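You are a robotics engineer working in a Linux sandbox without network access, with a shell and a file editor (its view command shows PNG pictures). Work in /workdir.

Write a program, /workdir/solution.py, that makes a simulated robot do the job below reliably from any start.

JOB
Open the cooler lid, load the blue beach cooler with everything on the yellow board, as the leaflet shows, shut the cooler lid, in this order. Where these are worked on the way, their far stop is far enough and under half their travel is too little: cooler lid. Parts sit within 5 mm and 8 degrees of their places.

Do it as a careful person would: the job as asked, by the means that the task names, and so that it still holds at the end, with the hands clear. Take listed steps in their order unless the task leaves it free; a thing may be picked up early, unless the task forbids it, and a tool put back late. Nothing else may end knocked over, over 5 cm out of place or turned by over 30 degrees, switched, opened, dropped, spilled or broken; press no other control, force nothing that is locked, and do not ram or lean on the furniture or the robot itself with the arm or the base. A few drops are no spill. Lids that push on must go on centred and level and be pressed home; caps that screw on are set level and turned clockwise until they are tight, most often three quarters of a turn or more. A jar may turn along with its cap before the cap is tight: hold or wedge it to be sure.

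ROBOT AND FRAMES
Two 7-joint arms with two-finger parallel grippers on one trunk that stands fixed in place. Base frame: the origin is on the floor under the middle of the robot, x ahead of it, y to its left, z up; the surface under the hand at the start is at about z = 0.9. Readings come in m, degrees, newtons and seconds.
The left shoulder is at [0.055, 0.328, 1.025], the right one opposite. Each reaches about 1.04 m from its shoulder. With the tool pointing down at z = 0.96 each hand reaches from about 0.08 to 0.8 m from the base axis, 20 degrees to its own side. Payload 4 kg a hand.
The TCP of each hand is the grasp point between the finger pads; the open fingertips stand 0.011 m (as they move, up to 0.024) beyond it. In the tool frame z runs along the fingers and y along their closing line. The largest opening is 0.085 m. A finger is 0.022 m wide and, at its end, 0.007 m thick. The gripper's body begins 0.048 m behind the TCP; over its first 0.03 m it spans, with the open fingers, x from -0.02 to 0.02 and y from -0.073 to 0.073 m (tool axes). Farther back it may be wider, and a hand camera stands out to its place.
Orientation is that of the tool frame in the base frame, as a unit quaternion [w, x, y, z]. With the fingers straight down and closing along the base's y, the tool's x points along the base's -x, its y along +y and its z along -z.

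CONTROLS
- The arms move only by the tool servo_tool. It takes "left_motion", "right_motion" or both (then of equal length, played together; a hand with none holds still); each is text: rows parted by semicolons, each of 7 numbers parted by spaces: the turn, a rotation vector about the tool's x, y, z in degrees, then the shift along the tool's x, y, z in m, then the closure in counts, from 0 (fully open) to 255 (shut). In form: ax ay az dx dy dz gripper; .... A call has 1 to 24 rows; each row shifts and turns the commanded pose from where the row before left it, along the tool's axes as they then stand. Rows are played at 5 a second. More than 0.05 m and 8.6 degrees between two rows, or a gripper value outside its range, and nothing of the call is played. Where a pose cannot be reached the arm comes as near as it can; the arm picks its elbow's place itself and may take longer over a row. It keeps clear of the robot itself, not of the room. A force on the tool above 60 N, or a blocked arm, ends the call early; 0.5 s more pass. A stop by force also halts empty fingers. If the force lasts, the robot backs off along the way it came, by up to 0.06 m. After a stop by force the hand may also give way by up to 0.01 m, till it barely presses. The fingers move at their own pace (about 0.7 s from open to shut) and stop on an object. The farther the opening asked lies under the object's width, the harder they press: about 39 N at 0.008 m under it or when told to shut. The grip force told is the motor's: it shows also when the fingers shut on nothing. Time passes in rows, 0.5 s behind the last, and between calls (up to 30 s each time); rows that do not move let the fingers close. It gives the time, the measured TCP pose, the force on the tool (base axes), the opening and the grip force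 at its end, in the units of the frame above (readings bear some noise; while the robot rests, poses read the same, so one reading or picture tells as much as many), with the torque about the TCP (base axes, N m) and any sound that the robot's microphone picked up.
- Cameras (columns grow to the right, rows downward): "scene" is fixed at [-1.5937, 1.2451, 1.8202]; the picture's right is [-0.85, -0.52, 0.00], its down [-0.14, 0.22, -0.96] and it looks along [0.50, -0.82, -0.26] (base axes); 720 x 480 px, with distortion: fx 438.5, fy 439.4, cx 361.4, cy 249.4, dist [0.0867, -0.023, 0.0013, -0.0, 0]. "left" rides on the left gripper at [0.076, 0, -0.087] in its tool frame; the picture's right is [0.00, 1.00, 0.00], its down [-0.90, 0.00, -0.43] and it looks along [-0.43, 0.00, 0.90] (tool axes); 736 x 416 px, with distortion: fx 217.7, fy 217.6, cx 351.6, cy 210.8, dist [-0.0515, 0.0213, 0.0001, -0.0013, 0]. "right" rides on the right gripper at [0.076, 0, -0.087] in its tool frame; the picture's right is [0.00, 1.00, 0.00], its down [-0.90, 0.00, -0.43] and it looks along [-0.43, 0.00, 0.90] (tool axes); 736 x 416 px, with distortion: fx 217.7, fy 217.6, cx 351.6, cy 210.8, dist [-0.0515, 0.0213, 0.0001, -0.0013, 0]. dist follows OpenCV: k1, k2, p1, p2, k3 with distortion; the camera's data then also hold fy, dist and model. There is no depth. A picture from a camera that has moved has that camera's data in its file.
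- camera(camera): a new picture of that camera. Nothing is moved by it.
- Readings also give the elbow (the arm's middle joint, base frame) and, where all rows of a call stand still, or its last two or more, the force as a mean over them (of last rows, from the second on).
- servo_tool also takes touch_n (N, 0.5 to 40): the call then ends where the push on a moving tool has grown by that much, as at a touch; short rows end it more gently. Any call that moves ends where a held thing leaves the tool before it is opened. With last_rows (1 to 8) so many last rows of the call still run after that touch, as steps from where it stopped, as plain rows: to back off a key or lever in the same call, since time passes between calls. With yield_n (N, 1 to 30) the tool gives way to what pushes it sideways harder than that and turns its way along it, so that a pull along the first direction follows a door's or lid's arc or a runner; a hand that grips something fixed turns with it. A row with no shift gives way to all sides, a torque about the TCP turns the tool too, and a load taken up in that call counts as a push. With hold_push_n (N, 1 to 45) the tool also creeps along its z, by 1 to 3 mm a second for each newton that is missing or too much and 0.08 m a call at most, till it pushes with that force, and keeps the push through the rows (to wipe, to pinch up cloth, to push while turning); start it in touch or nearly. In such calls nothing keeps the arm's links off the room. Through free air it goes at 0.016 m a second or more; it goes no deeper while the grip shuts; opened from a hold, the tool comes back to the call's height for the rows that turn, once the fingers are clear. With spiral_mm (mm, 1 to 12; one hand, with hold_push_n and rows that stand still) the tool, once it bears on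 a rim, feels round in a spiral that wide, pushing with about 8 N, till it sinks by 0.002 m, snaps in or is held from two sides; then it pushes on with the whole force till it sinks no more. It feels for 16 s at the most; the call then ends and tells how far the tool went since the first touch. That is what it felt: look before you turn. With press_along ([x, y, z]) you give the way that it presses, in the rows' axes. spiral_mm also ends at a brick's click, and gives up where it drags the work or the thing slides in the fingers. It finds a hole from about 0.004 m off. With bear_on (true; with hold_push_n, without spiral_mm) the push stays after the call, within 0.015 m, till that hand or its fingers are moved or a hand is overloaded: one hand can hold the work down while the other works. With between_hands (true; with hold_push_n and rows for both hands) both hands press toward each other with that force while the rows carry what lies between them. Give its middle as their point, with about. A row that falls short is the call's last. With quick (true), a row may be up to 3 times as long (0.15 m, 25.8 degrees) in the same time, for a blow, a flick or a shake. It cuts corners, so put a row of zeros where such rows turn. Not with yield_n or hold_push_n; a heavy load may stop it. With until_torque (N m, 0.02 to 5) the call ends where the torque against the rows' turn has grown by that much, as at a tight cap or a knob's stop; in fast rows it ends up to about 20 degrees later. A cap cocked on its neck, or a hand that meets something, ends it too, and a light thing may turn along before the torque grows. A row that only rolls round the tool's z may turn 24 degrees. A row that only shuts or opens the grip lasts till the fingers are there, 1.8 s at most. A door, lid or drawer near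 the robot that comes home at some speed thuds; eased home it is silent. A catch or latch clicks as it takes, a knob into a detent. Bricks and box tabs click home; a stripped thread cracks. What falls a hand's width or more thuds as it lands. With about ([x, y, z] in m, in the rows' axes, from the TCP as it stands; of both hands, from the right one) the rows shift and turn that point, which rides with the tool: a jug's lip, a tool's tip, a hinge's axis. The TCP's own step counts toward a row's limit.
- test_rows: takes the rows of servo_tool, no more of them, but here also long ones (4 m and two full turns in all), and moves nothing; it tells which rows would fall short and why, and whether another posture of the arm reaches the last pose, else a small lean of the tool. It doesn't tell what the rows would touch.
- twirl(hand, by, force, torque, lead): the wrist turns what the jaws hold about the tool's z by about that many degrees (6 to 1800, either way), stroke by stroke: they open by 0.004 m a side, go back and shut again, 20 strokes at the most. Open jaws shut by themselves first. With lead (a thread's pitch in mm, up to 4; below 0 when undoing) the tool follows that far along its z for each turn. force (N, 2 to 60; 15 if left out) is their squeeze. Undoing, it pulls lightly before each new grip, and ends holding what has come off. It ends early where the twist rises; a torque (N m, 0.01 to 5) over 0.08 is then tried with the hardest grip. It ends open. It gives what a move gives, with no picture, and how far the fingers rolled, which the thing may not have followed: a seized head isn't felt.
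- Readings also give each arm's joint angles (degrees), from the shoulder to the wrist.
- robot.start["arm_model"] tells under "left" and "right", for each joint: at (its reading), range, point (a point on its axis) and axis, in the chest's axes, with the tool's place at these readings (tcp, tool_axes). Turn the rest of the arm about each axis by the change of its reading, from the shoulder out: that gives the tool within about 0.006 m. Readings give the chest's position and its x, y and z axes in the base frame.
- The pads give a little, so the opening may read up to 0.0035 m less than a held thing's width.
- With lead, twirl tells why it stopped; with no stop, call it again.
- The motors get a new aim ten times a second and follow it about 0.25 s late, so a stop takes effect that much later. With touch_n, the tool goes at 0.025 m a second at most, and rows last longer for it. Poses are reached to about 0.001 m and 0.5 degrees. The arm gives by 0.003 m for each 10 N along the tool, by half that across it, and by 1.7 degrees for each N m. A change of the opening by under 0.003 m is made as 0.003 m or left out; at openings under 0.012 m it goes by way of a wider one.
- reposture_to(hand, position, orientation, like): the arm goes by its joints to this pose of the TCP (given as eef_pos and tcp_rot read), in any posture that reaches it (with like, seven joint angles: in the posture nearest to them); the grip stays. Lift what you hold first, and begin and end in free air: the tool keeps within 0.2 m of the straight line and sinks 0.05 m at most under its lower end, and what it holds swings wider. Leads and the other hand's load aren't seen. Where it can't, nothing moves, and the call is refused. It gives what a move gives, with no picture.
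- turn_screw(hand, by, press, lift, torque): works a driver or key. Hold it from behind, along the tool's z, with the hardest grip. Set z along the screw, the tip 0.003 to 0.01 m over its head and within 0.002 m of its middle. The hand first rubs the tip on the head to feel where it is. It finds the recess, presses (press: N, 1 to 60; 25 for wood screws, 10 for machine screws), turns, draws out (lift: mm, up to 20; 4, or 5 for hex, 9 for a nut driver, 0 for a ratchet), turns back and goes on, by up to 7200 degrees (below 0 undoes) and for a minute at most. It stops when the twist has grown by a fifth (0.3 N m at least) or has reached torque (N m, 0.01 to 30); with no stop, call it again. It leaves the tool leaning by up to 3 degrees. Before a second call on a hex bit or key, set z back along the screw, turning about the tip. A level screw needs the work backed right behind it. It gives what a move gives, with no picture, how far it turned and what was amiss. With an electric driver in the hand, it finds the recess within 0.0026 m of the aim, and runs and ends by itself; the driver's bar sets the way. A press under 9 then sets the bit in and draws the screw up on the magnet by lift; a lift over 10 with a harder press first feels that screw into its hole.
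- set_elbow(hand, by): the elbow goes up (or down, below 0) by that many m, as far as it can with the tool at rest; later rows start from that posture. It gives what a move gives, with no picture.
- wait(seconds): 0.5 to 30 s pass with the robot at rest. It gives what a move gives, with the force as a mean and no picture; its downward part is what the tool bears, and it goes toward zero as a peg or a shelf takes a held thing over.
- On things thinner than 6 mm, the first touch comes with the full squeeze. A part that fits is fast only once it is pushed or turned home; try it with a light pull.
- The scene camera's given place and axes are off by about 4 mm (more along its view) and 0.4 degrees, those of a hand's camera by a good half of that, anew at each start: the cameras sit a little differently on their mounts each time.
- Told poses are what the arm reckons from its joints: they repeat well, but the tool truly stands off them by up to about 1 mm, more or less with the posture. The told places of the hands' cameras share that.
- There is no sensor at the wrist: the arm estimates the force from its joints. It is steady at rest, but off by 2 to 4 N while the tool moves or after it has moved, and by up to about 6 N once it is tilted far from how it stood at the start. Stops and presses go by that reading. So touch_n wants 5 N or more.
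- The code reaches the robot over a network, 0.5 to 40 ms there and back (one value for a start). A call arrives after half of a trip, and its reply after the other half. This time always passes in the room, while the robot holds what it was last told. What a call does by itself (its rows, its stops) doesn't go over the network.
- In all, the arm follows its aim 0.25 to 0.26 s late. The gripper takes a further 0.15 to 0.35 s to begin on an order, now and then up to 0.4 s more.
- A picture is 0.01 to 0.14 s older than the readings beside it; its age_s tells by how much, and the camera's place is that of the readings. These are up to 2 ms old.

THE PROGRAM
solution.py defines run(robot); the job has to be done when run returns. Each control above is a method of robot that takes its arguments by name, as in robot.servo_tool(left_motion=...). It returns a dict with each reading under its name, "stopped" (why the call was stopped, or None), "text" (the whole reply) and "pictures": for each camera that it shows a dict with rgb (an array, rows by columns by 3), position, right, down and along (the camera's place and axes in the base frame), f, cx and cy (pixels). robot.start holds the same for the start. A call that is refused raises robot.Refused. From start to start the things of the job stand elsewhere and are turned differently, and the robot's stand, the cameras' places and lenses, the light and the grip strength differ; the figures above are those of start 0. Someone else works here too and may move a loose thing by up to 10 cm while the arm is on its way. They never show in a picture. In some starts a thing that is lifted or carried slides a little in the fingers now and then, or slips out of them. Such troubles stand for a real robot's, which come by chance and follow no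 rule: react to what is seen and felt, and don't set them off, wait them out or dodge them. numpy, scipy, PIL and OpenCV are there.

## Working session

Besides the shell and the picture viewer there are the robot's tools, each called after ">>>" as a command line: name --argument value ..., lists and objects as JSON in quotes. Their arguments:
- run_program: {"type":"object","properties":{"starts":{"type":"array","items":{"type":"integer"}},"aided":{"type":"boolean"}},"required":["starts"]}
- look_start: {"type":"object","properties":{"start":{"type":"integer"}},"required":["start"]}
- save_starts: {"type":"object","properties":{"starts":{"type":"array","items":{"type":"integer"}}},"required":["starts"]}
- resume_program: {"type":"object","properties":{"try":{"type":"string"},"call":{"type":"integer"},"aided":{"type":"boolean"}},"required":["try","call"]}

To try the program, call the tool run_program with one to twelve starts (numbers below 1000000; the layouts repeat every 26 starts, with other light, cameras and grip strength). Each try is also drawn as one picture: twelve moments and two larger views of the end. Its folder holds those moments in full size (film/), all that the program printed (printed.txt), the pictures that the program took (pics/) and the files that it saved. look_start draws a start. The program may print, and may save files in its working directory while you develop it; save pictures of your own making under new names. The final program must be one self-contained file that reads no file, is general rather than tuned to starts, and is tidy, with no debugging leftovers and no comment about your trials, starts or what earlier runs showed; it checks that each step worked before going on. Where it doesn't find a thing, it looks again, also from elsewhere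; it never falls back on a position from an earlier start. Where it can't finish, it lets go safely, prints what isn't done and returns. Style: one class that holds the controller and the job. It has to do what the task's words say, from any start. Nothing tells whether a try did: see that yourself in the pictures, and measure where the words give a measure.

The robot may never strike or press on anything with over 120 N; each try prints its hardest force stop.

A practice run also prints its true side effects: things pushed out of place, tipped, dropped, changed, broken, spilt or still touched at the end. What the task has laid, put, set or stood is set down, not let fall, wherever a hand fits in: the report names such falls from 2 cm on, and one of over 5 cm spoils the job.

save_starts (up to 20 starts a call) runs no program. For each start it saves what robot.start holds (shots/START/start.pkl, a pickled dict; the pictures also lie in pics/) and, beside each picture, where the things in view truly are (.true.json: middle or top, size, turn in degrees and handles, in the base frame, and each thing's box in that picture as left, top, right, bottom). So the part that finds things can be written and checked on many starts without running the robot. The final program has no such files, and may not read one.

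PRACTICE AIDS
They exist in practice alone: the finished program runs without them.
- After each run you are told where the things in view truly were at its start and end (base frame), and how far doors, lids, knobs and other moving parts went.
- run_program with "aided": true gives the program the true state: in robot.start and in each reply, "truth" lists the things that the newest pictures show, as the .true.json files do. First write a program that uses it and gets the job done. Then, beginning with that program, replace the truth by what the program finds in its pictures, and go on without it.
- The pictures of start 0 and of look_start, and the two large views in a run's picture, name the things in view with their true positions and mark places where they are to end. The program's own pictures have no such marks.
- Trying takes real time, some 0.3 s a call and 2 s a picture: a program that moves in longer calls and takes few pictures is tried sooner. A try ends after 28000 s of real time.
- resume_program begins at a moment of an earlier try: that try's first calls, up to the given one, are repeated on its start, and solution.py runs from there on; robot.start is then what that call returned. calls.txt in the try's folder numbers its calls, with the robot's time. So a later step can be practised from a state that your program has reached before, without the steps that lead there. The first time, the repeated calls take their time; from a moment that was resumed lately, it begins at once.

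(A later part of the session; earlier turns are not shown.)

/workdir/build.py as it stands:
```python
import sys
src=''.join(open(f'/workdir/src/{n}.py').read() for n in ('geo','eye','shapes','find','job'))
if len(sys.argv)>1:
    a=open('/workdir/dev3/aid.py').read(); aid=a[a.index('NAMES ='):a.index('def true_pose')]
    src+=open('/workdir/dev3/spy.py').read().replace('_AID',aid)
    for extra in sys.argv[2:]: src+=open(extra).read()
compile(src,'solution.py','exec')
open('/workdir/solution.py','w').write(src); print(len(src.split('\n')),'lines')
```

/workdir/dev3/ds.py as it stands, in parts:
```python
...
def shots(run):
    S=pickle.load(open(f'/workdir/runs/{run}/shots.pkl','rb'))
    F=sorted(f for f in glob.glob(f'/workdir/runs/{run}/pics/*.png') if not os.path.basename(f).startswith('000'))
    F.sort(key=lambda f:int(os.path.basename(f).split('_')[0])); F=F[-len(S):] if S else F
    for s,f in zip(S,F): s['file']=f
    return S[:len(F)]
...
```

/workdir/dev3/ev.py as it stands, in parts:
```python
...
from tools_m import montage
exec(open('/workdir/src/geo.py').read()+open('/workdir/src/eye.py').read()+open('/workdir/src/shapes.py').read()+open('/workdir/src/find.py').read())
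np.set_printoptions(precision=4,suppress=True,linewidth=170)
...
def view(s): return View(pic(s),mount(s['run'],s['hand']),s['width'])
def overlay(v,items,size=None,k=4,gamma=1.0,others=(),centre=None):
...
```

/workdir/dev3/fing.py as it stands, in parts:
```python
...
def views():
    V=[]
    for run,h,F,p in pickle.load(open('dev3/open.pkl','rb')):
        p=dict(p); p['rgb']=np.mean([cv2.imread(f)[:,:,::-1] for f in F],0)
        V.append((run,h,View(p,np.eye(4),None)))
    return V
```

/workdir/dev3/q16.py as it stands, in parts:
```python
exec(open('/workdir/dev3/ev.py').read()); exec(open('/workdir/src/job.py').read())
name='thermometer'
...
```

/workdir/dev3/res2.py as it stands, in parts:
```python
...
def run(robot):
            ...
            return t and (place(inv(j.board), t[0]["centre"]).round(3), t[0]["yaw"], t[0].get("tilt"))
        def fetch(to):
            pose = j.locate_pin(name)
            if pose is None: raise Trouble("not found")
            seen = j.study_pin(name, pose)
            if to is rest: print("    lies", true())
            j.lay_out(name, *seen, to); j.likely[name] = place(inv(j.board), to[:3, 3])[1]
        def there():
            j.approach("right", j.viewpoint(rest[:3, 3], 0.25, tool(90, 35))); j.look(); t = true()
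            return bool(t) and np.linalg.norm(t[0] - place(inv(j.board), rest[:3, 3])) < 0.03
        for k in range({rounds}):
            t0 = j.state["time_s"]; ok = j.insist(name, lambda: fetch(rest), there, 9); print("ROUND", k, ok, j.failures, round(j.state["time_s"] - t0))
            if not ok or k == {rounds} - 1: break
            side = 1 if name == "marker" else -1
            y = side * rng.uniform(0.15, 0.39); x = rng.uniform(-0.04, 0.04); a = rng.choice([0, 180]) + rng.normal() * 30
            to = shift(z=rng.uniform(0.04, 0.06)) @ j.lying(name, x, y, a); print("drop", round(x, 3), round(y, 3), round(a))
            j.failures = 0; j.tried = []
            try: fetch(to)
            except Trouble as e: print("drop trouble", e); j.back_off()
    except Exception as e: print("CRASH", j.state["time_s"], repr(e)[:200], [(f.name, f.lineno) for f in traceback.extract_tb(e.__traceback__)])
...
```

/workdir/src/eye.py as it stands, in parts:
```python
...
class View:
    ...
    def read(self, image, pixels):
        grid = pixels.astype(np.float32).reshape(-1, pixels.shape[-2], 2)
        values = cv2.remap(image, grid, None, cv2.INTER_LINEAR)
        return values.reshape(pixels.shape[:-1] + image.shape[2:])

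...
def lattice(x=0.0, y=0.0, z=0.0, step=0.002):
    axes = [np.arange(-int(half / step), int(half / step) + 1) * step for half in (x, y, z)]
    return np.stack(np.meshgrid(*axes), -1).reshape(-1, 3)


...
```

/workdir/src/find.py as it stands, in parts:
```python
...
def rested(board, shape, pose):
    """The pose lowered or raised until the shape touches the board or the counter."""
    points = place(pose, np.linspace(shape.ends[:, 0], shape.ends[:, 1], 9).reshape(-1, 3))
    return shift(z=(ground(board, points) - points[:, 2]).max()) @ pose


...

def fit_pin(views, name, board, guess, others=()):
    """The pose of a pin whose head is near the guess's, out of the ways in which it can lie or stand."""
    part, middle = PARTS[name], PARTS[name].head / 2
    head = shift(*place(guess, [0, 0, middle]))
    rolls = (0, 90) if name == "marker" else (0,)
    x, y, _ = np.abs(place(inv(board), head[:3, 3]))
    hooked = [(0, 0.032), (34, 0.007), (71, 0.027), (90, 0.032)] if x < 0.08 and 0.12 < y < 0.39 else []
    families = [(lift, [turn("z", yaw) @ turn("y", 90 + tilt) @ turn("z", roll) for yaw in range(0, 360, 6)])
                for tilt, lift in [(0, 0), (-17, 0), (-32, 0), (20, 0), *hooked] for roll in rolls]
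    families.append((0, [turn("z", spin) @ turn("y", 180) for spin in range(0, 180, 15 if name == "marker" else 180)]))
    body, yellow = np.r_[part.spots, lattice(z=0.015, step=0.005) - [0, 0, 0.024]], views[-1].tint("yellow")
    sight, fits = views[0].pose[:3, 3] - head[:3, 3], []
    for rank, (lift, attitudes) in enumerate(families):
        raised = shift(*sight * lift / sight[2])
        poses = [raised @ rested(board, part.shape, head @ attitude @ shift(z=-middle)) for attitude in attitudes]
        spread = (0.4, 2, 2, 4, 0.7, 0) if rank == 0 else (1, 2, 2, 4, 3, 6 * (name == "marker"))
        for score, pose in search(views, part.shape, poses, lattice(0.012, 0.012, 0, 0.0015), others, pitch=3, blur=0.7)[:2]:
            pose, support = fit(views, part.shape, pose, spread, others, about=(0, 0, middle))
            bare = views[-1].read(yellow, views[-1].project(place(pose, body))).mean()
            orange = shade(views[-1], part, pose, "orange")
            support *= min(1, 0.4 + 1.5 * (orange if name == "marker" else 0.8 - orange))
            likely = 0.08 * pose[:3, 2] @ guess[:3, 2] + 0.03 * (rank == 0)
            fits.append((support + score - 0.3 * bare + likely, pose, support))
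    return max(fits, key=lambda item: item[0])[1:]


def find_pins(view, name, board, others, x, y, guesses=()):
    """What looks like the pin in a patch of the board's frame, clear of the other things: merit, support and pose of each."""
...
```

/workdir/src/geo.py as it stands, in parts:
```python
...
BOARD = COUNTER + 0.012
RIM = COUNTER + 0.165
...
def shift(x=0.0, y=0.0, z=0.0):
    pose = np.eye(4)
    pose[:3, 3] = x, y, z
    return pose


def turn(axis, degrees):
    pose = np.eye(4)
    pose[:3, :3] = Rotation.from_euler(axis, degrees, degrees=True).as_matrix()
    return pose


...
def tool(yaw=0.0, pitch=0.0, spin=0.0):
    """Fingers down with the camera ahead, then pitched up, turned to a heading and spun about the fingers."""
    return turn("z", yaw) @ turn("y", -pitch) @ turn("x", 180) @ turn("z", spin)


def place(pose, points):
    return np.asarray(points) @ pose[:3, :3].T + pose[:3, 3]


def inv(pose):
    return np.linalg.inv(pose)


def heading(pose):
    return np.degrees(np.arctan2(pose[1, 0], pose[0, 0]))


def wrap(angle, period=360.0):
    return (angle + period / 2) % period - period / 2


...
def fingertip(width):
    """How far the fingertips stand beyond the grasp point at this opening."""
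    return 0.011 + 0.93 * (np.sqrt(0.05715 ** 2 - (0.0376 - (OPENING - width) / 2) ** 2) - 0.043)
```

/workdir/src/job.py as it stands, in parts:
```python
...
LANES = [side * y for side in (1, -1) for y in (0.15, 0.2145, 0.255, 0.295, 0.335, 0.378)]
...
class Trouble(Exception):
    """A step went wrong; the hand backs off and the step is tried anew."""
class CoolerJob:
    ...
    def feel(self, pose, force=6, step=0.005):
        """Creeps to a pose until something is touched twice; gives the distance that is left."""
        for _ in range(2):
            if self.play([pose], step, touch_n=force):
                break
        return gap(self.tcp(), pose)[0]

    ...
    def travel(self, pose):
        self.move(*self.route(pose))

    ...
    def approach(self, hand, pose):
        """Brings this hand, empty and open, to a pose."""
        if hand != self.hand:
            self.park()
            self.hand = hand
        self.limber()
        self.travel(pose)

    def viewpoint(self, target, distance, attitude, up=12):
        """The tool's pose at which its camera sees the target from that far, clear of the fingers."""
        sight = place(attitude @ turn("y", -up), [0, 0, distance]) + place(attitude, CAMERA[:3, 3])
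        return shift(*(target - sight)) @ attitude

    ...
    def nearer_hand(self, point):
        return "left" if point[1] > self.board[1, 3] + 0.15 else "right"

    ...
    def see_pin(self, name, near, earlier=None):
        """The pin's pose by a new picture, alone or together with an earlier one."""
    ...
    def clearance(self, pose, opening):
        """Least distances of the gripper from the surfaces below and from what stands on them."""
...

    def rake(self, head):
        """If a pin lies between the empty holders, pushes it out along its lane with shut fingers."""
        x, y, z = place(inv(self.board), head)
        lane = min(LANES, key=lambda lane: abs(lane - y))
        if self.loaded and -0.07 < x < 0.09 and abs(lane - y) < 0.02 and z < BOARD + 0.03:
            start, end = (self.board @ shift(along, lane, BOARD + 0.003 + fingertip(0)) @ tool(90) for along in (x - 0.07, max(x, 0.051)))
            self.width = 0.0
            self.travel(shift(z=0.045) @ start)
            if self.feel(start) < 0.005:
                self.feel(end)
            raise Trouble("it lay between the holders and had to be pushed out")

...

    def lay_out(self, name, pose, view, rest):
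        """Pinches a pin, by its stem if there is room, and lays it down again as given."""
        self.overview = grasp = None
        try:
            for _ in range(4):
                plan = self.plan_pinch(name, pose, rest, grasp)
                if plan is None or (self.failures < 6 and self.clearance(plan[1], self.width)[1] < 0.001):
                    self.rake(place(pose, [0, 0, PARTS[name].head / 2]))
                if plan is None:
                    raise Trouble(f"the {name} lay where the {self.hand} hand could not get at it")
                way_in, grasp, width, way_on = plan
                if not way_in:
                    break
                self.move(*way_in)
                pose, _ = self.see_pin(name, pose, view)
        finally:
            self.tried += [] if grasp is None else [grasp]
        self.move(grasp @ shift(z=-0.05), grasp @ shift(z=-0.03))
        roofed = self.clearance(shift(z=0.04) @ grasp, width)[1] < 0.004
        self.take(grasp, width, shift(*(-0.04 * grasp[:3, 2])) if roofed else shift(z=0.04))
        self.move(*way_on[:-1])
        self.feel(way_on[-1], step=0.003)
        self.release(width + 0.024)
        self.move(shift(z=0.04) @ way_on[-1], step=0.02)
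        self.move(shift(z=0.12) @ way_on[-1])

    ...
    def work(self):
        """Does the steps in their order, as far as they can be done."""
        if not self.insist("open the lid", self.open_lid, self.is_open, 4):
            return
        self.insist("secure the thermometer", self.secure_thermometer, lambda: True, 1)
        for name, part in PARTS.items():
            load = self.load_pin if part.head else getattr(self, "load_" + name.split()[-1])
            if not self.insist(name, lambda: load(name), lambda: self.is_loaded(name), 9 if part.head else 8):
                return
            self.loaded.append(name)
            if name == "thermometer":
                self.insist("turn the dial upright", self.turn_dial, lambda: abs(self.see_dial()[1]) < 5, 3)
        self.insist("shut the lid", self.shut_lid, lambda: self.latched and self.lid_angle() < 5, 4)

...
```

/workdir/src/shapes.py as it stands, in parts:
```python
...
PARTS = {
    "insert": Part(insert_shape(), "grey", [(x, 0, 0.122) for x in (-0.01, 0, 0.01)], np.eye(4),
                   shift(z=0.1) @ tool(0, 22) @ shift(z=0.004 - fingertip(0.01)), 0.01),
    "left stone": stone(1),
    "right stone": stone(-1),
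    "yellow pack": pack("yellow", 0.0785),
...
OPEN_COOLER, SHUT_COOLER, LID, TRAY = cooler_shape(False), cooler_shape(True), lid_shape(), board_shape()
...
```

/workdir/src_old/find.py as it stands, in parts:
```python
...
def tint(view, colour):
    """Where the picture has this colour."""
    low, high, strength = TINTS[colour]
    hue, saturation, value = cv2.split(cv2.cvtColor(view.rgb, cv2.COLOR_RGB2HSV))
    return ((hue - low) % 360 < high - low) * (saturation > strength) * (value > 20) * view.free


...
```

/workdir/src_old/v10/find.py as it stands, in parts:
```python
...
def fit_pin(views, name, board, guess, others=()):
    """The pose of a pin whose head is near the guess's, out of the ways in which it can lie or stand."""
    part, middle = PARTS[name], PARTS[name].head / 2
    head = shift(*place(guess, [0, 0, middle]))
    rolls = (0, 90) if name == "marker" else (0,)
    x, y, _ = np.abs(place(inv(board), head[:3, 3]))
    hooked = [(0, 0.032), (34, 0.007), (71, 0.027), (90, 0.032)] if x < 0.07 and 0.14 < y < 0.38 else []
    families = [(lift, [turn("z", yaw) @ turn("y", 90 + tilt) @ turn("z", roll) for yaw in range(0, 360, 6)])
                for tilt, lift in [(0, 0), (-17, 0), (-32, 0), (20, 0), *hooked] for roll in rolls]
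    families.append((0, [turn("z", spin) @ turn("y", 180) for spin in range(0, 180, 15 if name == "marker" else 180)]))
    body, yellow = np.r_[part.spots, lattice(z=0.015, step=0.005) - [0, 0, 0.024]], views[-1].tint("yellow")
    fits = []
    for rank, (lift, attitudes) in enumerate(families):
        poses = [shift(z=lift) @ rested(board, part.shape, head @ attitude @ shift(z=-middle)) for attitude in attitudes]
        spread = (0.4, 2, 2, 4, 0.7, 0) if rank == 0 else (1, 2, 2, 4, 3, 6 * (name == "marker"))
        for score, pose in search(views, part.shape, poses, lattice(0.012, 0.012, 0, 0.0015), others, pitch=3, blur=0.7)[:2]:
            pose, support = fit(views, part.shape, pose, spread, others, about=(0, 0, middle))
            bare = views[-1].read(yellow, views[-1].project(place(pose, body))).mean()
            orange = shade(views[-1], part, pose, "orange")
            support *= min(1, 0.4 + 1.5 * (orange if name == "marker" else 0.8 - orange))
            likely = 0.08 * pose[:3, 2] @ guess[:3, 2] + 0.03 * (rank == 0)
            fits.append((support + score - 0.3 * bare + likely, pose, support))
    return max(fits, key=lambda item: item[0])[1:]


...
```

>>> resume_program --try "061_start161" --call 173 --aided true

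```text
start 161: the program ran to its end; ended at 873 s after 553 calls; force stops 0; side effects: none; picture: runs/067_start161/film.png
truly, at the start (base frame, m): cooler lid middle [0.653, -0.055, 1.078], turned to -0.0 degrees (shut 0.0, open 108.0); cooler insert middle [0.395, -0.018, 0.973], turned 88.0 degrees; warming stone middle [0.383, 0.177, 0.965], turned -90.0 degrees; warming stone middle [0.38, -0.183, 0.965], turned -90.0 degrees; yellow tortilla pack middle [0.38, -0.258, 0.965], turned -90.0 degrees; blue tortilla pack middle [0.384, 0.332, 0.965], turned -90.0 degrees; red tortilla pack middle [0.379, -0.338, 0.965], turned -90.0 degrees; green tortilla pack middle [0.383, 0.252, 0.965], turned -90.0 degrees; dial thermometer middle [0.434, -0.411, 0.928], turned 15.0 degrees; table marker middle [0.318, 0.419, 0.918], turned 135.0 degrees; dial middle [0.59, 0.49, 0.948], turned to 0.0 degrees (shut 0.0, open 355.0); tortilla middle [0.615, 0.25, 0.906], its own corners [[0.668, 0.205, 0.906], [0.66, 0.303, 0.906], [0.561, 0.295, 0.906], [0.57, 0.196, 0.906]], 100% lying open; white plate middle [0.615, 0.25, 0.91], turned -90.0 degrees; kitchen timer middle [0.59, 0.49, 0.917], turned -100.0 degrees; cooler handle middle [0.557, -0.055, 1.0], turned to 112.0 degrees (shut 112.0, open 0.0); left drawer middle [0.419, 0.305, 0.754], slid to 0.0 (shut 0.0, open 0.38)
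truly, at the end (base frame, m): cooler lid middle [0.807, -0.057, 1.166], turned to 108.0 degrees (shut 0.0, open 108.0); cooler insert middle [0.655, -0.059, 0.979], turned 90.0 degrees; warming stone middle [0.655, -0.169, 0.991], turned -90.0 degrees; yellow tortilla pack middle [0.655, 0.02, 0.991], turned -90.0 degrees; blue tortilla pack middle [0.655, -0.024, 0.991], turned -89.0 degrees; red tortilla pack middle [0.654, -0.094, 0.991], turned -90.0 degrees; green tortilla pack middle [0.655, -0.137, 0.991], turned -90.0 degrees; dial thermometer middle [0.401, -0.343, 0.935], turned -81.0 degrees; table marker middle [0.318, 0.419, 0.918], turned 135.0 degrees; cooler handle middle [0.557, -0.057, 1.0], turned to 112.0 degrees (shut 112.0, open 0.0); yellow parts board middle [0.381, -0.003, 0.922], turned -90.0 degrees; middle drawer middle [0.419, -0.168, 0.754], slid to 0.0 (shut 0.0, open 0.38); press lever middle [0.709, -0.309, 0.939], turned to 183.0 degrees (shut 0.0, open 183.0); beach cooler middle [0.655, -0.057, 0.982], turned -90.0 degrees; cooler leaflet middle [0.375, -0.69, 1.033], turned -90.0 degrees
truly, parts that move: cooler lid turns from 0 (shut) to 108 (open) degrees: -0 at the start, -0 to 108 on the way, 108 at the end; dial turns from 0 (shut) to 355 (open) degrees: 0 at the start, 0 to 0 on the way, 0 at the end; cooler handle turns from 112 (shut) to 0 (open) degrees: 112 at the start, 112 to 112 on the way, 112 at the end; left drawer slides from 0 (shut) to 380 (open) mm: 0 at the start, 0 to 0 on the way, 0 at the end; press lever turns from 0 (shut) to 183 (open) degrees: 183 at the start, 183 to 183 on the way, 183 at the end; middle drawer slides from 0 (shut) to 380 (open) mm: 0 at the start, 0 to 0 on the way, 0 at the end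; right drawer slides from 0 (shut) to 380 (open) mm: 0 at the start, 0 to 0 on the way, 0 at the end

492 OFF pin thermometer [  4. -12. -23.] -2
    lies (array([-0.044, -0.336,  0.944]), 131.0, 73)
thermometer: it lay between the holders and had to be pushed out
   at 507 shot 18 fetch>lay_out>rake
519 OFF locate thermometer [13. 12. 37.] 120
522 OFF pin thermometer [14.  5. 38.] 137
525 OFF pin thermometer [12. 10. 37.] 119
    lies (array([ 0.02 , -0.339,  0.934]), -81.0, 42)
thermometer: the thermometer lay where the right hand could not get at it
   at 525 shot 22 fetch>lay_out
566 OFF locate thermometer [15.  5. 38.] 138
574 OFF pin thermometer [14.  5. 38.] 137
578 OFF pin thermometer [12. 11. 36.] 119
    lies (array([ 0.02 , -0.339,  0.934]), -81.0, 42)
thermometer: the thermometer lay where the right hand could not get at it
   at 578 shot 31 fetch>lay_out
602 OFF pin thermometer [15.  5. 38.] 138
605 OFF pin thermometer [12. 10. 36.] 121
    lies (array([ 0.02 , -0.339,  0.934]), -81.0, 42)
thermometer: the thermometer lay where the right hand could not get at it
   at 605 shot 36 fetch>lay_out
644 OFF locate thermometer [15.  5. 38.] 137
652 OFF pin thermometer [14.  5. 38.] 138
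656 OFF pin thermometer [12. 11. 37.] 120
    lies (array([ 0.02 , -0.339,  0.934]), -81.0, 42)
thermometer: the thermometer lay where the right hand could not get at it
   at 656 shot 45 fetch>lay_out
695 OFF locate thermometer [13. 12. 36.] 119
703 OFF pin thermometer [23.  7.  6.] 137
706 OFF pin thermometer [12. 12. 36.] 119
    lies (array([ 0.02 , -0.339,  0.934]), -81.0, 42)
thermometer: the thermometer lay where the right hand could not get at it
   at 706 shot 54 fetch>lay_out
744 OFF locate thermometer [-141.  123.  -19.] 48
751 OFF pin thermometer [-143.  135.  -19.] 48
754 OFF pin thermometer [-148.  124.  -10.] 68
    lies (array([ 0.02 , -0.339,  0.934]), -81.0, 42)
thermometer: the thermometer is no longer where it was
   at 761 shot 64 fetch>lay_out>see_pin>see_pin
805 OFF locate thermometer [14.  5. 38.] 138
813 OFF pin thermometer [23.  8.  6.] 137
816 OFF pin thermometer [13. 11. 37.] 120
    lies (array([ 0.02 , -0.339,  0.934]), -81.0, 42)
thermometer: the thermometer lay where the right hand could not get at it
   at 816 shot 73 fetch>lay_out
855 OFF locate thermometer [15.  5. 38.] 137
863 OFF pin thermometer [23.  7.  6.] 137
866 OFF pin thermometer [13. 11. 36.] 119
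    lies (array([ 0.02 , -0.339,  0.934]), -81.0, 42)
thermometer: the thermometer lay where the right hand could not get at it
   at 866 shot 82 fetch>lay_out
ROUND 2 False 8 387
```

```bash
cd /workdir && python3 - <<'E'
s=open('src/find.py').read()
s=s.replace("""        raised = shift(*sight * lift / sight[2])
        poses = [raised @ rested(board, part.shape, head @ attitude @ shift(z=-middle)) for attitude in attitudes]
""","""        poses = [shift(z=lift) @ rested(board, part.shape, head @ attitude @ shift(z=-middle)) for attitude in attitudes]
        rise = place(poses[0], [0, 0, middle])[2] - head[2, 3]
        poses = [shift(*sight[:2] * rise / sight[2]) @ pose for pose in poses]
""")
s=s.replace("hooked = [(0, 0.032), (34, 0.007), (71, 0.027), (90, 0.032)]","hooked = [(-48, 0), (0, 0.032), (34, 0.007), (71, 0.027), (90, 0.032)]")
open('src/find.py','w').write(s)
s=open('dev3/res2.py').read()
s=s.replace("        def fetch(to):\n","        def fetch(to):\n            if to is rest and k and not j.failures: raise Trouble('(fell)')\n")
open('dev3/res2.py','w').write(s)
E
cat > dev3/y6.py <<'E'
exec(open('/workdir/dev3/ev.py').read())
run='067_start161'; S=shots(run); ims=[]
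for s in S: s['run']=run
for i,two in ((18,0),(21,1),(30,1),(35,1),(44,1)):
    s=S[i]; name='thermometer'; board=s['board']; t=[t for t in s['truth'] if 'therm' in t['name']][0]; x,y,z=place(inv(board),t['centre']); v=view(s)
    _,sup,pose=max(find_pins(v,name,board,[],(x-.06,x+.06),(y-.06,y+.06)),key=lambda q:q[0]+q[1])
    print(i,(place(pose,[0,0,-0.015])-t['centre']).round(3),np.degrees(np.arccos(pose[2,2])).round(),t['tilt'],round(sup,2))
    if two:
        v2=view(S[i+1]); pose,sup=fit_pin([v,v2],name,board,pose,[(TRAY,board)]); print('   two',(place(pose,[0,0,-0.015])-t['centre']).round(3),np.degrees(np.arccos(pose[2,2])).round(),round(sup,2))
        ims.append(overlay(v2,[(PARTS[name].shape,pose)],size=(70,70),k=4))
    ims.append(overlay(v,[(PARTS[name].shape,pose)],size=(70,70),k=4))
ims.append(ims[0]*0)
cv2.imwrite('/workdir/v/b.png',np.vstack([np.hstack(ims[:5]),np.hstack(ims[5:])]))
E
python3 dev3/y6.py
```

```text
18 [ 0.003 -0.012 -0.023] 71.0 73 0.64
21 [0.014 0.005 0.038] 180.0 42 0.62
   two [ 0.002 -0.003 -0.001] 42.0 0.7
30 [0.014 0.005 0.038] 179.0 42 0.7
   two [ 0.001 -0.     0.   ] 43.0 0.73
35 [ 0.001 -0.    -0.   ] 42.0 42 0.76
   two [ 0.001 -0.    -0.   ] 41.0 0.75
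44 [0.014 0.005 0.038] 179.0 42 0.71
   two [0.012 0.011 0.037] 162.0 0.57
```

View /workdir/v/b.png

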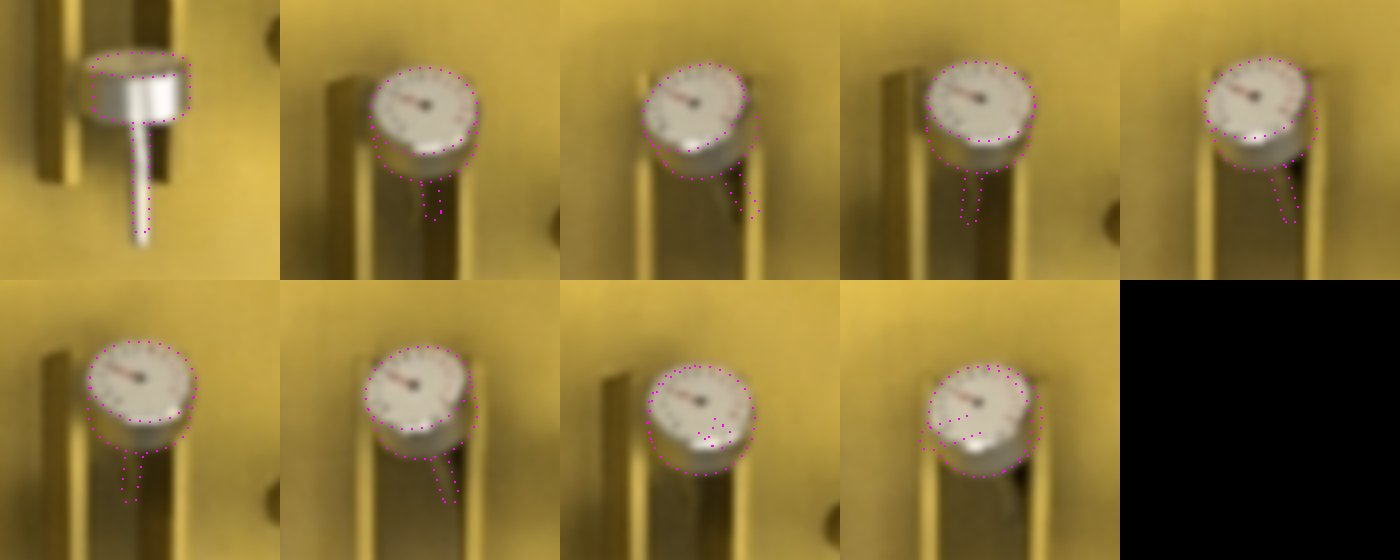

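```bash
cd /workdir && python3 dev3/res2.py 0.653 -0.059 0.383 -0.004 7 thermometer 2 13
```

```text
1607 lines
```

>>> resume_program --try "061_start161" --call 173 --aided true

```text
start 161: the program ran to its end; ended at 989 s after 377 calls; force stops 0; side effects: none; picture: runs/068_start161/film.png
truly, at the start (base frame, m): cooler lid middle [0.653, -0.055, 1.078], turned to -0.0 degrees (shut 0.0, open 108.0); cooler insert middle [0.395, -0.018, 0.973], turned 88.0 degrees; warming stone middle [0.383, 0.177, 0.965], turned -90.0 degrees; warming stone middle [0.38, -0.183, 0.965], turned -90.0 degrees; yellow tortilla pack middle [0.38, -0.258, 0.965], turned -90.0 degrees; blue tortilla pack middle [0.384, 0.332, 0.965], turned -90.0 degrees; red tortilla pack middle [0.379, -0.338, 0.965], turned -90.0 degrees; green tortilla pack middle [0.383, 0.252, 0.965], turned -90.0 degrees; dial thermometer middle [0.434, -0.411, 0.928], turned 15.0 degrees; table marker middle [0.318, 0.419, 0.918], turned 135.0 degrees; dial middle [0.59, 0.49, 0.948], turned to 0.0 degrees (shut 0.0, open 355.0); tortilla middle [0.615, 0.25, 0.906], its own corners [[0.668, 0.205, 0.906], [0.66, 0.303, 0.906], [0.561, 0.295, 0.906], [0.57, 0.196, 0.906]], 100% lying open; white plate middle [0.615, 0.25, 0.91], turned -90.0 degrees; kitchen timer middle [0.59, 0.49, 0.917], turned -100.0 degrees; cooler handle middle [0.557, -0.055, 1.0], turned to 112.0 degrees (shut 112.0, open 0.0); left drawer middle [0.419, 0.305, 0.754], slid to 0.0 (shut 0.0, open 0.38)
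truly, at the end (base frame, m): cooler lid middle [0.807, -0.057, 1.166], turned to 108.0 degrees (shut 0.0, open 108.0); cooler insert middle [0.655, -0.059, 0.979], turned 90.0 degrees; warming stone middle [0.655, -0.169, 0.991], turned -90.0 degrees; yellow tortilla pack middle [0.655, 0.02, 0.991], turned -90.0 degrees; blue tortilla pack middle [0.655, -0.024, 0.991], turned -89.0 degrees; red tortilla pack middle [0.654, -0.094, 0.991], turned -90.0 degrees; green tortilla pack middle [0.655, -0.137, 0.991], turned -90.0 degrees; dial thermometer middle [0.405, -0.251, 0.961], turned -84.0 degrees; table marker middle [0.318, 0.419, 0.918], turned 135.0 degrees; cooler handle middle [0.557, -0.057, 1.0], turned to 112.0 degrees (shut 112.0, open 0.0); yellow parts board middle [0.381, -0.003, 0.922], turned -90.0 degrees; middle drawer middle [0.419, -0.168, 0.754], slid to 0.0 (shut 0.0, open 0.38); beach cooler middle [0.655, -0.057, 0.982], turned -90.0 degrees; press lever middle [0.709, -0.309, 0.939], turned to 183.0 degrees (shut 0.0, open 183.0)
truly, parts that move: cooler lid turns from 0 (shut) to 108 (open) degrees: -0 at the start, -0 to 108 on the way, 108 at the end; dial turns from 0 (shut) to 355 (open) degrees: 0 at the start, 0 to 0 on the way, 0 at the end; cooler handle turns from 112 (shut) to 0 (open) degrees: 112 at the start, 112 to 112 on the way, 112 at the end; left drawer slides from 0 (shut) to 380 (open) mm: 0 at the start, 0 to 0 on the way, 0 at the end; press lever turns from 0 (shut) to 183 (open) degrees: 183 at the start, 183 to 183 on the way, 183 at the end; middle drawer slides from 0 (shut) to 380 (open) mm: 0 at the start, 0 to 0 on the way, 0 at the end; right drawer slides from 0 (shut) to 380 (open) mm: 0 at the start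, 0 to 0 on the way, 0 at the end
    lies (array([ 0.054, -0.406,  0.927]), 15.0, 90)
ROUND 0 True 0 32
drop -0.016 -0.213 -73
thermometer: (fell)
   at 397 shot 9 fetch
    lies (array([-0.021, -0.214,  0.94 ]), -164.0, 180)
ROUND 1 True 1 67
drop -0.025 -0.325 203
thermometer: (fell)
   at 496 shot 18 fetch
515 OFF pin thermometer [4. 1. 2.] -18
    lies (array([-0.04 , -0.34 ,  0.958]), 95.0, 110)
520 OFF pin thermometer [ -5.  -4. -22.] 1
thermometer: the fingers did not close on the part
   at 528 shot 23 fetch>lay_out>take
543 OFF pin thermometer [14.  5. 39.] 137
    lies (array([-0.045, -0.339,  0.933]), 116.0, 42)
ROUND 2 True 2 87
drop 0.005 -0.308 -10
thermometer: (fell)
   at 615 shot 32 fetch
    lies (array([ 0.038, -0.285,  0.922]), -64.0, 73)
thermometer: it lay between the holders and had to be pushed out
   at 649 shot 36 fetch>lay_out>rake
    lies (array([ 0.092, -0.293,  0.919]), -86.0, 67)
ROUND 3 True 2 77
drop 0.011 -0.251 16
thermometer: (fell)
   at 723 shot 45 fetch
738 OFF pin thermometer [ -2.  -2. -33.] -27
thermometer: the thermometer is no longer where it was
   at 742 shot 49 fetch>study_pin>see_pin>see_pin
758 OFF pin thermometer [ -2.  -4. -33.] -27
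thermometer: the thermometer is no longer where it was
   at 762 shot 53 fetch>study_pin>see_pin>see_pin
786 OFF pin thermometer [ -2.  -1. -33.] -27
thermometer: the thermometer is no longer where it was
   at 790 shot 57 fetch>study_pin>see_pin>see_pin
807 OFF pin thermometer [ -3.  -3. -33.] -27
thermometer: the thermometer is no longer where it was
   at 811 shot 61 fetch>study_pin>see_pin>see_pin
845 OFF pin thermometer [ -2.   1. -33.] -27
thermometer: the thermometer is no longer where it was
   at 858 shot 65 fetch>study_pin>see_pin>see_pin
879 OFF pin thermometer [ -2.  -4. -33.] -27
thermometer: the thermometer is no longer where it was
   at 884 shot 69 fetch>study_pin>see_pin>see_pin
thermometer: the thermometer is no longer where it was
   at 932 shot 78 fetch>study_pin>see_pin>see_pin
981 OFF pin thermometer [ -2.  -4. -33.] -27
thermometer: the thermometer is no longer where it was
   at 985 shot 87 fetch>study_pin>see_pin>see_pin
ROUND 4 False 8 266
```

```bash
cd /workdir && python3 dev3/res2.py 0.602 -0.21 0.355 -0.118 7 thermometer 5 13
```

```text
1607 lines
```

>>> resume_program --try "061_start175" --call 157 --aided true

```text
start 175: the program ran to its end; ended at 642 s after 193 calls; force stops 0; side effects: none; picture: runs/069_start175/film.png
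truly, at the start (base frame, m): cooler lid middle [0.603, -0.205, 1.078], turned to -0.0 degrees (shut 0.0, open 108.0); cooler insert middle [0.348, -0.164, 0.973], turned 170.0 degrees; warming stone middle [0.351, 0.064, 0.965], turned -89.0 degrees; warming stone middle [0.357, -0.296, 0.965], turned -89.0 degrees; yellow tortilla pack middle [0.359, -0.371, 0.965], turned -89.0 degrees; blue tortilla pack middle [0.349, 0.219, 0.965], turned -89.0 degrees; red tortilla pack middle [0.36, -0.451, 0.965], turned -89.0 degrees; green tortilla pack middle [0.35, 0.139, 0.965], turned -89.0 degrees; dial thermometer middle [0.402, -0.546, 0.928], turned 116.0 degrees; table marker middle [0.444, 0.184, 0.918], turned -59.0 degrees; cooler handle middle [0.507, -0.205, 1.0], turned to 112.0 degrees (shut 112.0, open 0.0); dial middle [0.54, 0.34, 0.948], turned to 0.0 degrees (shut 0.0, open 355.0); kitchen timer middle [0.54, 0.34, 0.917], turned -100.0 degrees; beach cooler middle [0.605, -0.205, 0.982], turned -90.0 degrees; yellow parts board middle [0.354, -0.116, 0.922], turned -89.0 degrees; press lever middle [0.659, -0.459, 0.939], turned to 183.0 degrees (shut 0.0, open 183.0)
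truly, at the end (base frame, m): cooler lid middle [0.755, -0.208, 1.166], turned to 108.0 degrees (shut 0.0, open 108.0); cooler insert middle [0.604, -0.207, 0.979], turned 90.0 degrees; warming stone middle [0.606, -0.097, 0.991], turned -90.0 degrees; warming stone middle [0.603, -0.317, 0.991], turned -90.0 degrees; yellow tortilla pack middle [0.606, -0.128, 0.991], turned -90.0 degrees; blue tortilla pack middle [0.604, -0.172, 0.991], turned -90.0 degrees; red tortilla pack middle [0.604, -0.241, 0.991], turned -90.0 degrees; green tortilla pack middle [0.603, -0.286, 0.991], turned -90.0 degrees; dial thermometer middle [0.403, -0.451, 0.948], turned -87.0 degrees; table marker middle [0.444, 0.184, 0.918], turned -59.0 degrees; cooler handle middle [0.506, -0.207, 1.0], turned to 112.0 degrees (shut 112.0, open 0.0); press lever middle [0.659, -0.459, 0.939], turned to 183.0 degrees (shut 0.0, open 183.0); beach cooler middle [0.603, -0.207, 0.982], turned -90.0 degrees; yellow parts board middle [0.354, -0.116, 0.922], turned -89.0 degrees; middle drawer middle [0.369, -0.318, 0.754], slid to 0.0 (shut 0.0, open 0.38); offset spatula middle [0.575, -0.811, 0.914], turned -73.0 degrees
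truly, parts that move: cooler lid turns from 0 (shut) to 108 (open) degrees: -0 at the start, -0 to 108 on the way, 108 at the end; cooler handle turns from 112 (shut) to 0 (open) degrees: 112 at the start, 112 to 112 on the way, 112 at the end; dial turns from 0 (shut) to 355 (open) degrees: 0 at the start, 0 to 0 on the way, 0 at the end; press lever turns from 0 (shut) to 183 (open) degrees: 183 at the start, 183 to 183 on the way, 183 at the end; middle drawer slides from 0 (shut) to 380 (open) mm: 0 at the start, 0 to 0 on the way, 0 at the end; left drawer slides from 0 (shut) to 380 (open) mm: 0 at the start, 0 to 0 on the way, 0 at the end; right drawer slides from 0 (shut) to 380 (open) mm: 0 at the start, 0 to 0 on the way, 0 at the end
    lies (array([ 0.041, -0.43 ,  0.929]), 116.0, 90)
ROUND 0 True 0 42
drop 0.025 -0.343 13
thermometer: (fell)
   at 350 shot 9 fetch
375 OFF pin thermometer [ 2.  3. 11.] 8
    lies (array([ 0.043, -0.333,  0.949]), -87.0, 82)
thermometer: the thermometer is no longer where it was
   at 381 shot 14 fetch>lay_out>see_pin>see_pin
408 OFF pin thermometer [ 1.  3. 11.] 8
    lies (array([ 0.043, -0.333,  0.949]), -87.0, 82)
thermometer: the thermometer is no longer where it was
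   at 414 shot 19 fetch>lay_out>see_pin>see_pin
441 OFF pin thermometer [ 2.  3. 11.] 8
    lies (array([ 0.043, -0.333,  0.949]), -87.0, 82)
thermometer: the thermometer is no longer where it was
   at 447 shot 24 fetch>lay_out>see_pin>see_pin
474 OFF pin thermometer [ 2.  3. 12.] 8
    lies (array([ 0.043, -0.333,  0.949]), -87.0, 82)
thermometer: the thermometer is no longer where it was
   at 485 shot 29 fetch>lay_out>see_pin>see_pin
524 OFF pin thermometer [ 2.  3. 11.] 8
    lies (array([ 0.043, -0.333,  0.949]), -87.0, 82)
thermometer: the thermometer is no longer where it was
   at 531 shot 34 fetch>lay_out>see_pin>see_pin
556 OFF pin thermometer [ 2.  3. 12.] 8
    lies (array([ 0.043, -0.333,  0.949]), -87.0, 82)
thermometer: the thermometer is no longer where it was
   at 561 shot 39 fetch>lay_out>see_pin>see_pin
593 OFF pin thermometer [ 2.  3. 11.] 8
    lies (array([ 0.043, -0.333,  0.949]), -87.0, 82)
598 OFF pin thermometer [ -2.  -2. -20.] 8
thermometer: the thermometer is no longer where it was
   at 603 shot 46 fetch>lay_out>see_pin>see_pin
631 OFF pin thermometer [ 2.  3. 12.] 9
    lies (array([ 0.043, -0.333,  0.949]), -87.0, 82)
thermometer: the thermometer is no longer where it was
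   at 637 shot 51 fetch>lay_out>see_pin>see_pin
ROUND 1 False 8 292
```

```bash
cd /workdir && python3 - <<'E'
s=open('src/find.py').read()
a=s.index("def fit_pin("); b=s.index("        spread = (0.4, 2, 2, 4, 0.7, 0)")
new='''def pin_attitudes(name, board, point):
    """The ways in which a pin can come to rest near a point, in families: the least height of its head, and attitudes."""
    x, y, _ = np.abs(place(inv(board), point))
    tilts, wedged, on_top = [(0, 0), (-17, 0), (-32, 0), (20, 0)], [], BOARD + 0.032 + PARTS[name].head / 2
    if x < 0.08 and 0.12 < y < 0.39:  # it may be caught on the holders
        tilts += [(-48, 0), (0, BOARD + 0.038), (34, BOARD + 0.022), (71, on_top), (90, on_top)]
        wedged = [(BOARD + 0.0385, [turn("z", heading(board)) @ turn("y", tilt) for tilt in range(0, 360, 6) if abs(wrap(tilt)) > 44])]
    families = [(height, [turn("z", yaw) @ turn("y", 90 + tilt) @ turn("z", roll) for yaw in range(0, 360, 6)])
                for tilt, height in tilts for roll in ((0, 90) if name == "marker" else (0,))]
    return [*families, *wedged, (0, [turn("z", spin) @ turn("y", 180) for spin in range(0, 180, 15 if name == "marker" else 180)])]


def fit_pin(views, name, board, guess, others=()):
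    """The pose of a pin whose head is near the first view's line of sight to the guess's."""
    part, middle = PARTS[name], PARTS[name].head / 2
    head = place(guess, [0, 0, middle])
    sight = views[0].pose[:3, 3] - head

    def settled(attitude, height):
        pose = shift(*head) @ attitude @ shift(z=-middle)
        rise = max(place(rested(board, part.shape, pose), [0, 0, middle])[2], height) - head[2]
        return shift(*sight * rise / sight[2]) @ pose

    body, yellow = np.r_[part.spots, lattice(z=0.015, step=0.005) - [0, 0, 0.024]], views[-1].tint("yellow")
    fits = []
    for rank, (height, attitudes) in enumerate(pin_attitudes(name, board, head)):
        poses = [settled(attitude, height) for attitude in attitudes]
'''
s=s[:a]+new+s[b:]
open('src/find.py','w').write(s)

s=open('src/job.py').read()
old=s[s.index("    def rake(self, head):"):s.index("    def lay_out(")]
new='''    def rake(self, name, pose, below):
        """If a pin's head lies at the empty holders and below that height, pushes it out along its lane with shut fingers."""
        x, y, z = place(inv(self.board) @ pose, [0, 0, PARTS[name].head / 2])
        lane = min(LANES, key=lambda lane: abs(lane - y))
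        if self.loaded and -0.07 < x < 0.09 and abs(lane - y) < 0.022 and z < below:
            start, end = (self.board @ shift(along, lane, BOARD + 0.003 + fingertip(0)) @ tool(90) for along in (x - 0.07, max(x, 0.051)))
            self.width = 0.0
            self.travel(shift(z=0.045) @ start)
            if self.feel(start) < 0.005:
                self.feel(end)
            raise Trouble(f"the {name} was caught at the holders and had to be pushed out")

    def study_pin(self, name, pose):
        """Looks at a pin from near by with the hand that is to take it, after a failure twice; gives its pose and the picture."""
        hand, view = self.nearer_hand(pose[:3, 3]), None
        if self.failures % 2 and abs(pose[1, 3]) < 0.18 + 0.02 * self.failures:
            hand = "left" if hand == "right" else "right"
        aslant = 20 if hand == "right" and pose[1, 3] > self.board[1, 3] - 0.15 else -20
        self.tried.append(pose)
        for lean in (0, aslant) if self.failures else (aslant,):
            self.approach(hand, self.viewpoint([*pose[:2, 3], BOARD + 0.02], 0.28, turn("x", lean) @ tool(0, 15)))
            pose, view = self.see_pin(name, pose, view)
            if self.failures in (4, 8):
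                self.rake(name, pose, RIM)
        return pose, view

'''
s=s.replace(old,new)
s=s.replace("""                if plan is None or (self.failures < 6 and self.clearance(plan[1], self.width)[1] < 0.001):
                    self.rake(place(pose, [0, 0, PARTS[name].head / 2]))
""","""                if plan is None or (self.failures < 8 and self.clearance(plan[1], self.width)[1] < 0.001):
                    self.rake(name, pose, BOARD + 0.03)
""")
s=s.replace("9 if part.head else 8","12 if part.head else 8")
open('src/job.py','w').write(s)
s=open('dev3/res2.py').read()
s=s.replace("there, 9)","there, 12)")
open('dev3/res2.py','w').write(s)
E
python3 dev3/y6.py;  python3 dev3/res2.py 0.653 -0.059 0.383 -0.004 7 thermometer 2 13
```

```text
18 [ 0.003 -0.012 -0.023] 71.0 73 0.64
21 [0.012 0.005 0.038] 173.0 42 0.68
   two [ 0.002 -0.003 -0.001] 42.0 0.7
30 [0.014 0.005 0.038] 179.0 42 0.7
   two [0.012 0.011 0.037] 161.0 0.58
35 [ 0.001 -0.    -0.   ] 42.0 42 0.76
   two [ 0.001 -0.    -0.   ] 41.0 0.75
44 [0.014 0.005 0.038] 179.0 42 0.71
   two [0.012 0.011 0.037] 162.0 0.55
1620 lines
```

>>> resume_program --try "061_start161" --call 173 --aided true

```text
start 161: the program ran to its end; ended at 1850 s after 1128 calls; force stops 0; side effects: none; picture: runs/070_start161/film.png
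truly, at the start (base frame, m): cooler lid middle [0.653, -0.055, 1.078], turned to -0.0 degrees (shut 0.0, open 108.0); cooler insert middle [0.395, -0.018, 0.973], turned 88.0 degrees; warming stone middle [0.383, 0.177, 0.965], turned -90.0 degrees; warming stone middle [0.38, -0.183, 0.965], turned -90.0 degrees; yellow tortilla pack middle [0.38, -0.258, 0.965], turned -90.0 degrees; blue tortilla pack middle [0.384, 0.332, 0.965], turned -90.0 degrees; red tortilla pack middle [0.379, -0.338, 0.965], turned -90.0 degrees; green tortilla pack middle [0.383, 0.252, 0.965], turned -90.0 degrees; dial thermometer middle [0.434, -0.411, 0.928], turned 15.0 degrees; table marker middle [0.318, 0.419, 0.918], turned 135.0 degrees; dial middle [0.59, 0.49, 0.948], turned to 0.0 degrees (shut 0.0, open 355.0); tortilla middle [0.615, 0.25, 0.906], its own corners [[0.668, 0.205, 0.906], [0.66, 0.303, 0.906], [0.561, 0.295, 0.906], [0.57, 0.196, 0.906]], 100% lying open; white plate middle [0.615, 0.25, 0.91], turned -90.0 degrees; kitchen timer middle [0.59, 0.49, 0.917], turned -100.0 degrees; cooler handle middle [0.557, -0.055, 1.0], turned to 112.0 degrees (shut 112.0, open 0.0); left drawer middle [0.419, 0.305, 0.754], slid to 0.0 (shut 0.0, open 0.38)
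truly, at the end (base frame, m): cooler lid middle [0.807, -0.057, 1.166], turned to 108.0 degrees (shut 0.0, open 108.0); cooler insert middle [0.655, -0.059, 0.979], turned 90.0 degrees; warming stone middle [0.654, 0.05, 0.991], turned -90.0 degrees; warming stone middle [0.655, -0.169, 0.991], turned -90.0 degrees; yellow tortilla pack middle [0.655, 0.02, 0.991], turned -90.0 degrees; blue tortilla pack middle [0.655, -0.024, 0.991], turned -89.0 degrees; red tortilla pack middle [0.654, -0.094, 0.991], turned -90.0 degrees; green tortilla pack middle [0.655, -0.137, 0.991], turned -90.0 degrees; dial thermometer middle [0.531, -0.297, 0.913], turned -99.0 degrees; table marker middle [0.318, 0.419, 0.918], turned 135.0 degrees; cooler leaflet middle [0.375, -0.69, 1.033], turned -90.0 degrees; tortilla middle [0.615, 0.25, 0.906], its own corners [[0.668, 0.205, 0.906], [0.66, 0.303, 0.906], [0.561, 0.295, 0.906], [0.57, 0.196, 0.906]], 100% lying open; white plate middle [0.615, 0.25, 0.91], turned -90.0 degrees; dial middle [0.59, 0.49, 0.948], turned to 0.0 degrees (shut 0.0, open 355.0)
truly, parts that move: cooler lid turns from 0 (shut) to 108 (open) degrees: -0 at the start, -0 to 108 on the way, 108 at the end; dial turns from 0 (shut) to 355 (open) degrees: 0 at the start, 0 to 0 on the way, 0 at the end; cooler handle turns from 112 (shut) to 0 (open) degrees: 112 at the start, 112 to 112 on the way, 112 at the end; left drawer slides from 0 (shut) to 380 (open) mm: 0 at the start, 0 to 0 on the way, 0 at the end; press lever turns from 0 (shut) to 183 (open) degrees: 183 at the start, 183 to 183 on the way, 183 at the end; middle drawer slides from 0 (shut) to 380 (open) mm: 0 at the start, 0 to 0 on the way, 0 at the end; right drawer slides from 0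 (shut) to 380 (open) mm: 0 at the start, 0 to 0 on the way, 0 at the end
, 66.0, 180)
thermometer: the fingers met something on their way
   at 1076 shot 82 fetch>lay_out>take
    lies (array([ 0.001, -0.292,  0.94 ]), 66.0, 180)
thermometer: the fingers met something on their way
   at 1123 shot 87 fetch>lay_out>take
thermometer: the thermometer was caught at the holders and had to be pushed out
   at 1162 shot 90 fetch>study_pin>rake
    lies (array([ 0.077, -0.292,  0.94 ]), 53.0, 180)
thermometer: the thermometer was caught at the holders and had to be pushed out
   at 1196 shot 94 fetch>lay_out>rake
    lies (array([ 0.151, -0.295,  0.91 ]), 107.0, 73)
ROUND 8 True 6 265
drop 0.007 -0.274 -13
thermometer: (fell)
   at 1293 shot 108 fetch
    lies (array([ 0.043, -0.286,  0.922]), 87.0, 73)
thermometer: the thermometer was caught at the holders and had to be pushed out
   at 1326 shot 112 fetch>lay_out>rake
    lies (array([ 0.092, -0.3  ,  0.919]), 26.0, 66)
ROUND 9 True 2 75
drop 0.026 -0.297 148
thermometer: (fell)
   at 1398 shot 121 fetch
    lies (array([ 0.029, -0.293,  0.94 ]), -26.0, 180)
thermometer: the fingers met something on their way
   at 1433 shot 126 fetch>lay_out>take
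    lies (array([ 0.029, -0.293,  0.94 ]), -26.0, 180)
thermometer: the fingers met something on their way
   at 1476 shot 131 fetch>lay_out>take
    lies (array([ 0.029, -0.293,  0.94 ]), -26.0, 180)
thermometer: the fingers met something on their way
   at 1521 shot 136 fetch>lay_out>take
thermometer: the thermometer was caught at the holders and had to be pushed out
   at 1557 shot 139 fetch>study_pin>rake
    lies (array([ 0.078, -0.294,  0.94 ]), -34.0, 180)
thermometer: the fingers met something on their way
   at 1593 shot 144 fetch>lay_out>take
    lies (array([ 0.078, -0.294,  0.94 ]), -34.0, 180)
thermometer: the fingers met something on their way
   at 1635 shot 149 fetch>lay_out>take
thermometer: the left hand did not get where it was sent
   at 1668 shot 151 study_pin>approach>travel
thermometer: the thermometer was caught at the holders and had to be pushed out
   at 1707 shot 155 fetch>study_pin>rake
thermometer: the left hand did not get where it was sent
   at 1748 shot 162 study_pin>approach>travel
1789 OFF locate thermometer [-212. -173.   24.] 31
1797 OFF pin thermometer [-268. -137.   11.] 11
thermometer: the thermometer is no longer where it was
   at 1800 shot 171 fetch>study_pin>see_pin>see_pin
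thermometer: the left hand did not get where it was sent
   at 1843 shot 178 study_pin>approach>travel
ROUND 10 False 11 452
```

```bash
cd /workdir && python3 dev3/res2.py 0.602 -0.21 0.355 -0.118 7 thermometer 5 13
```

```text
1620 lines
```

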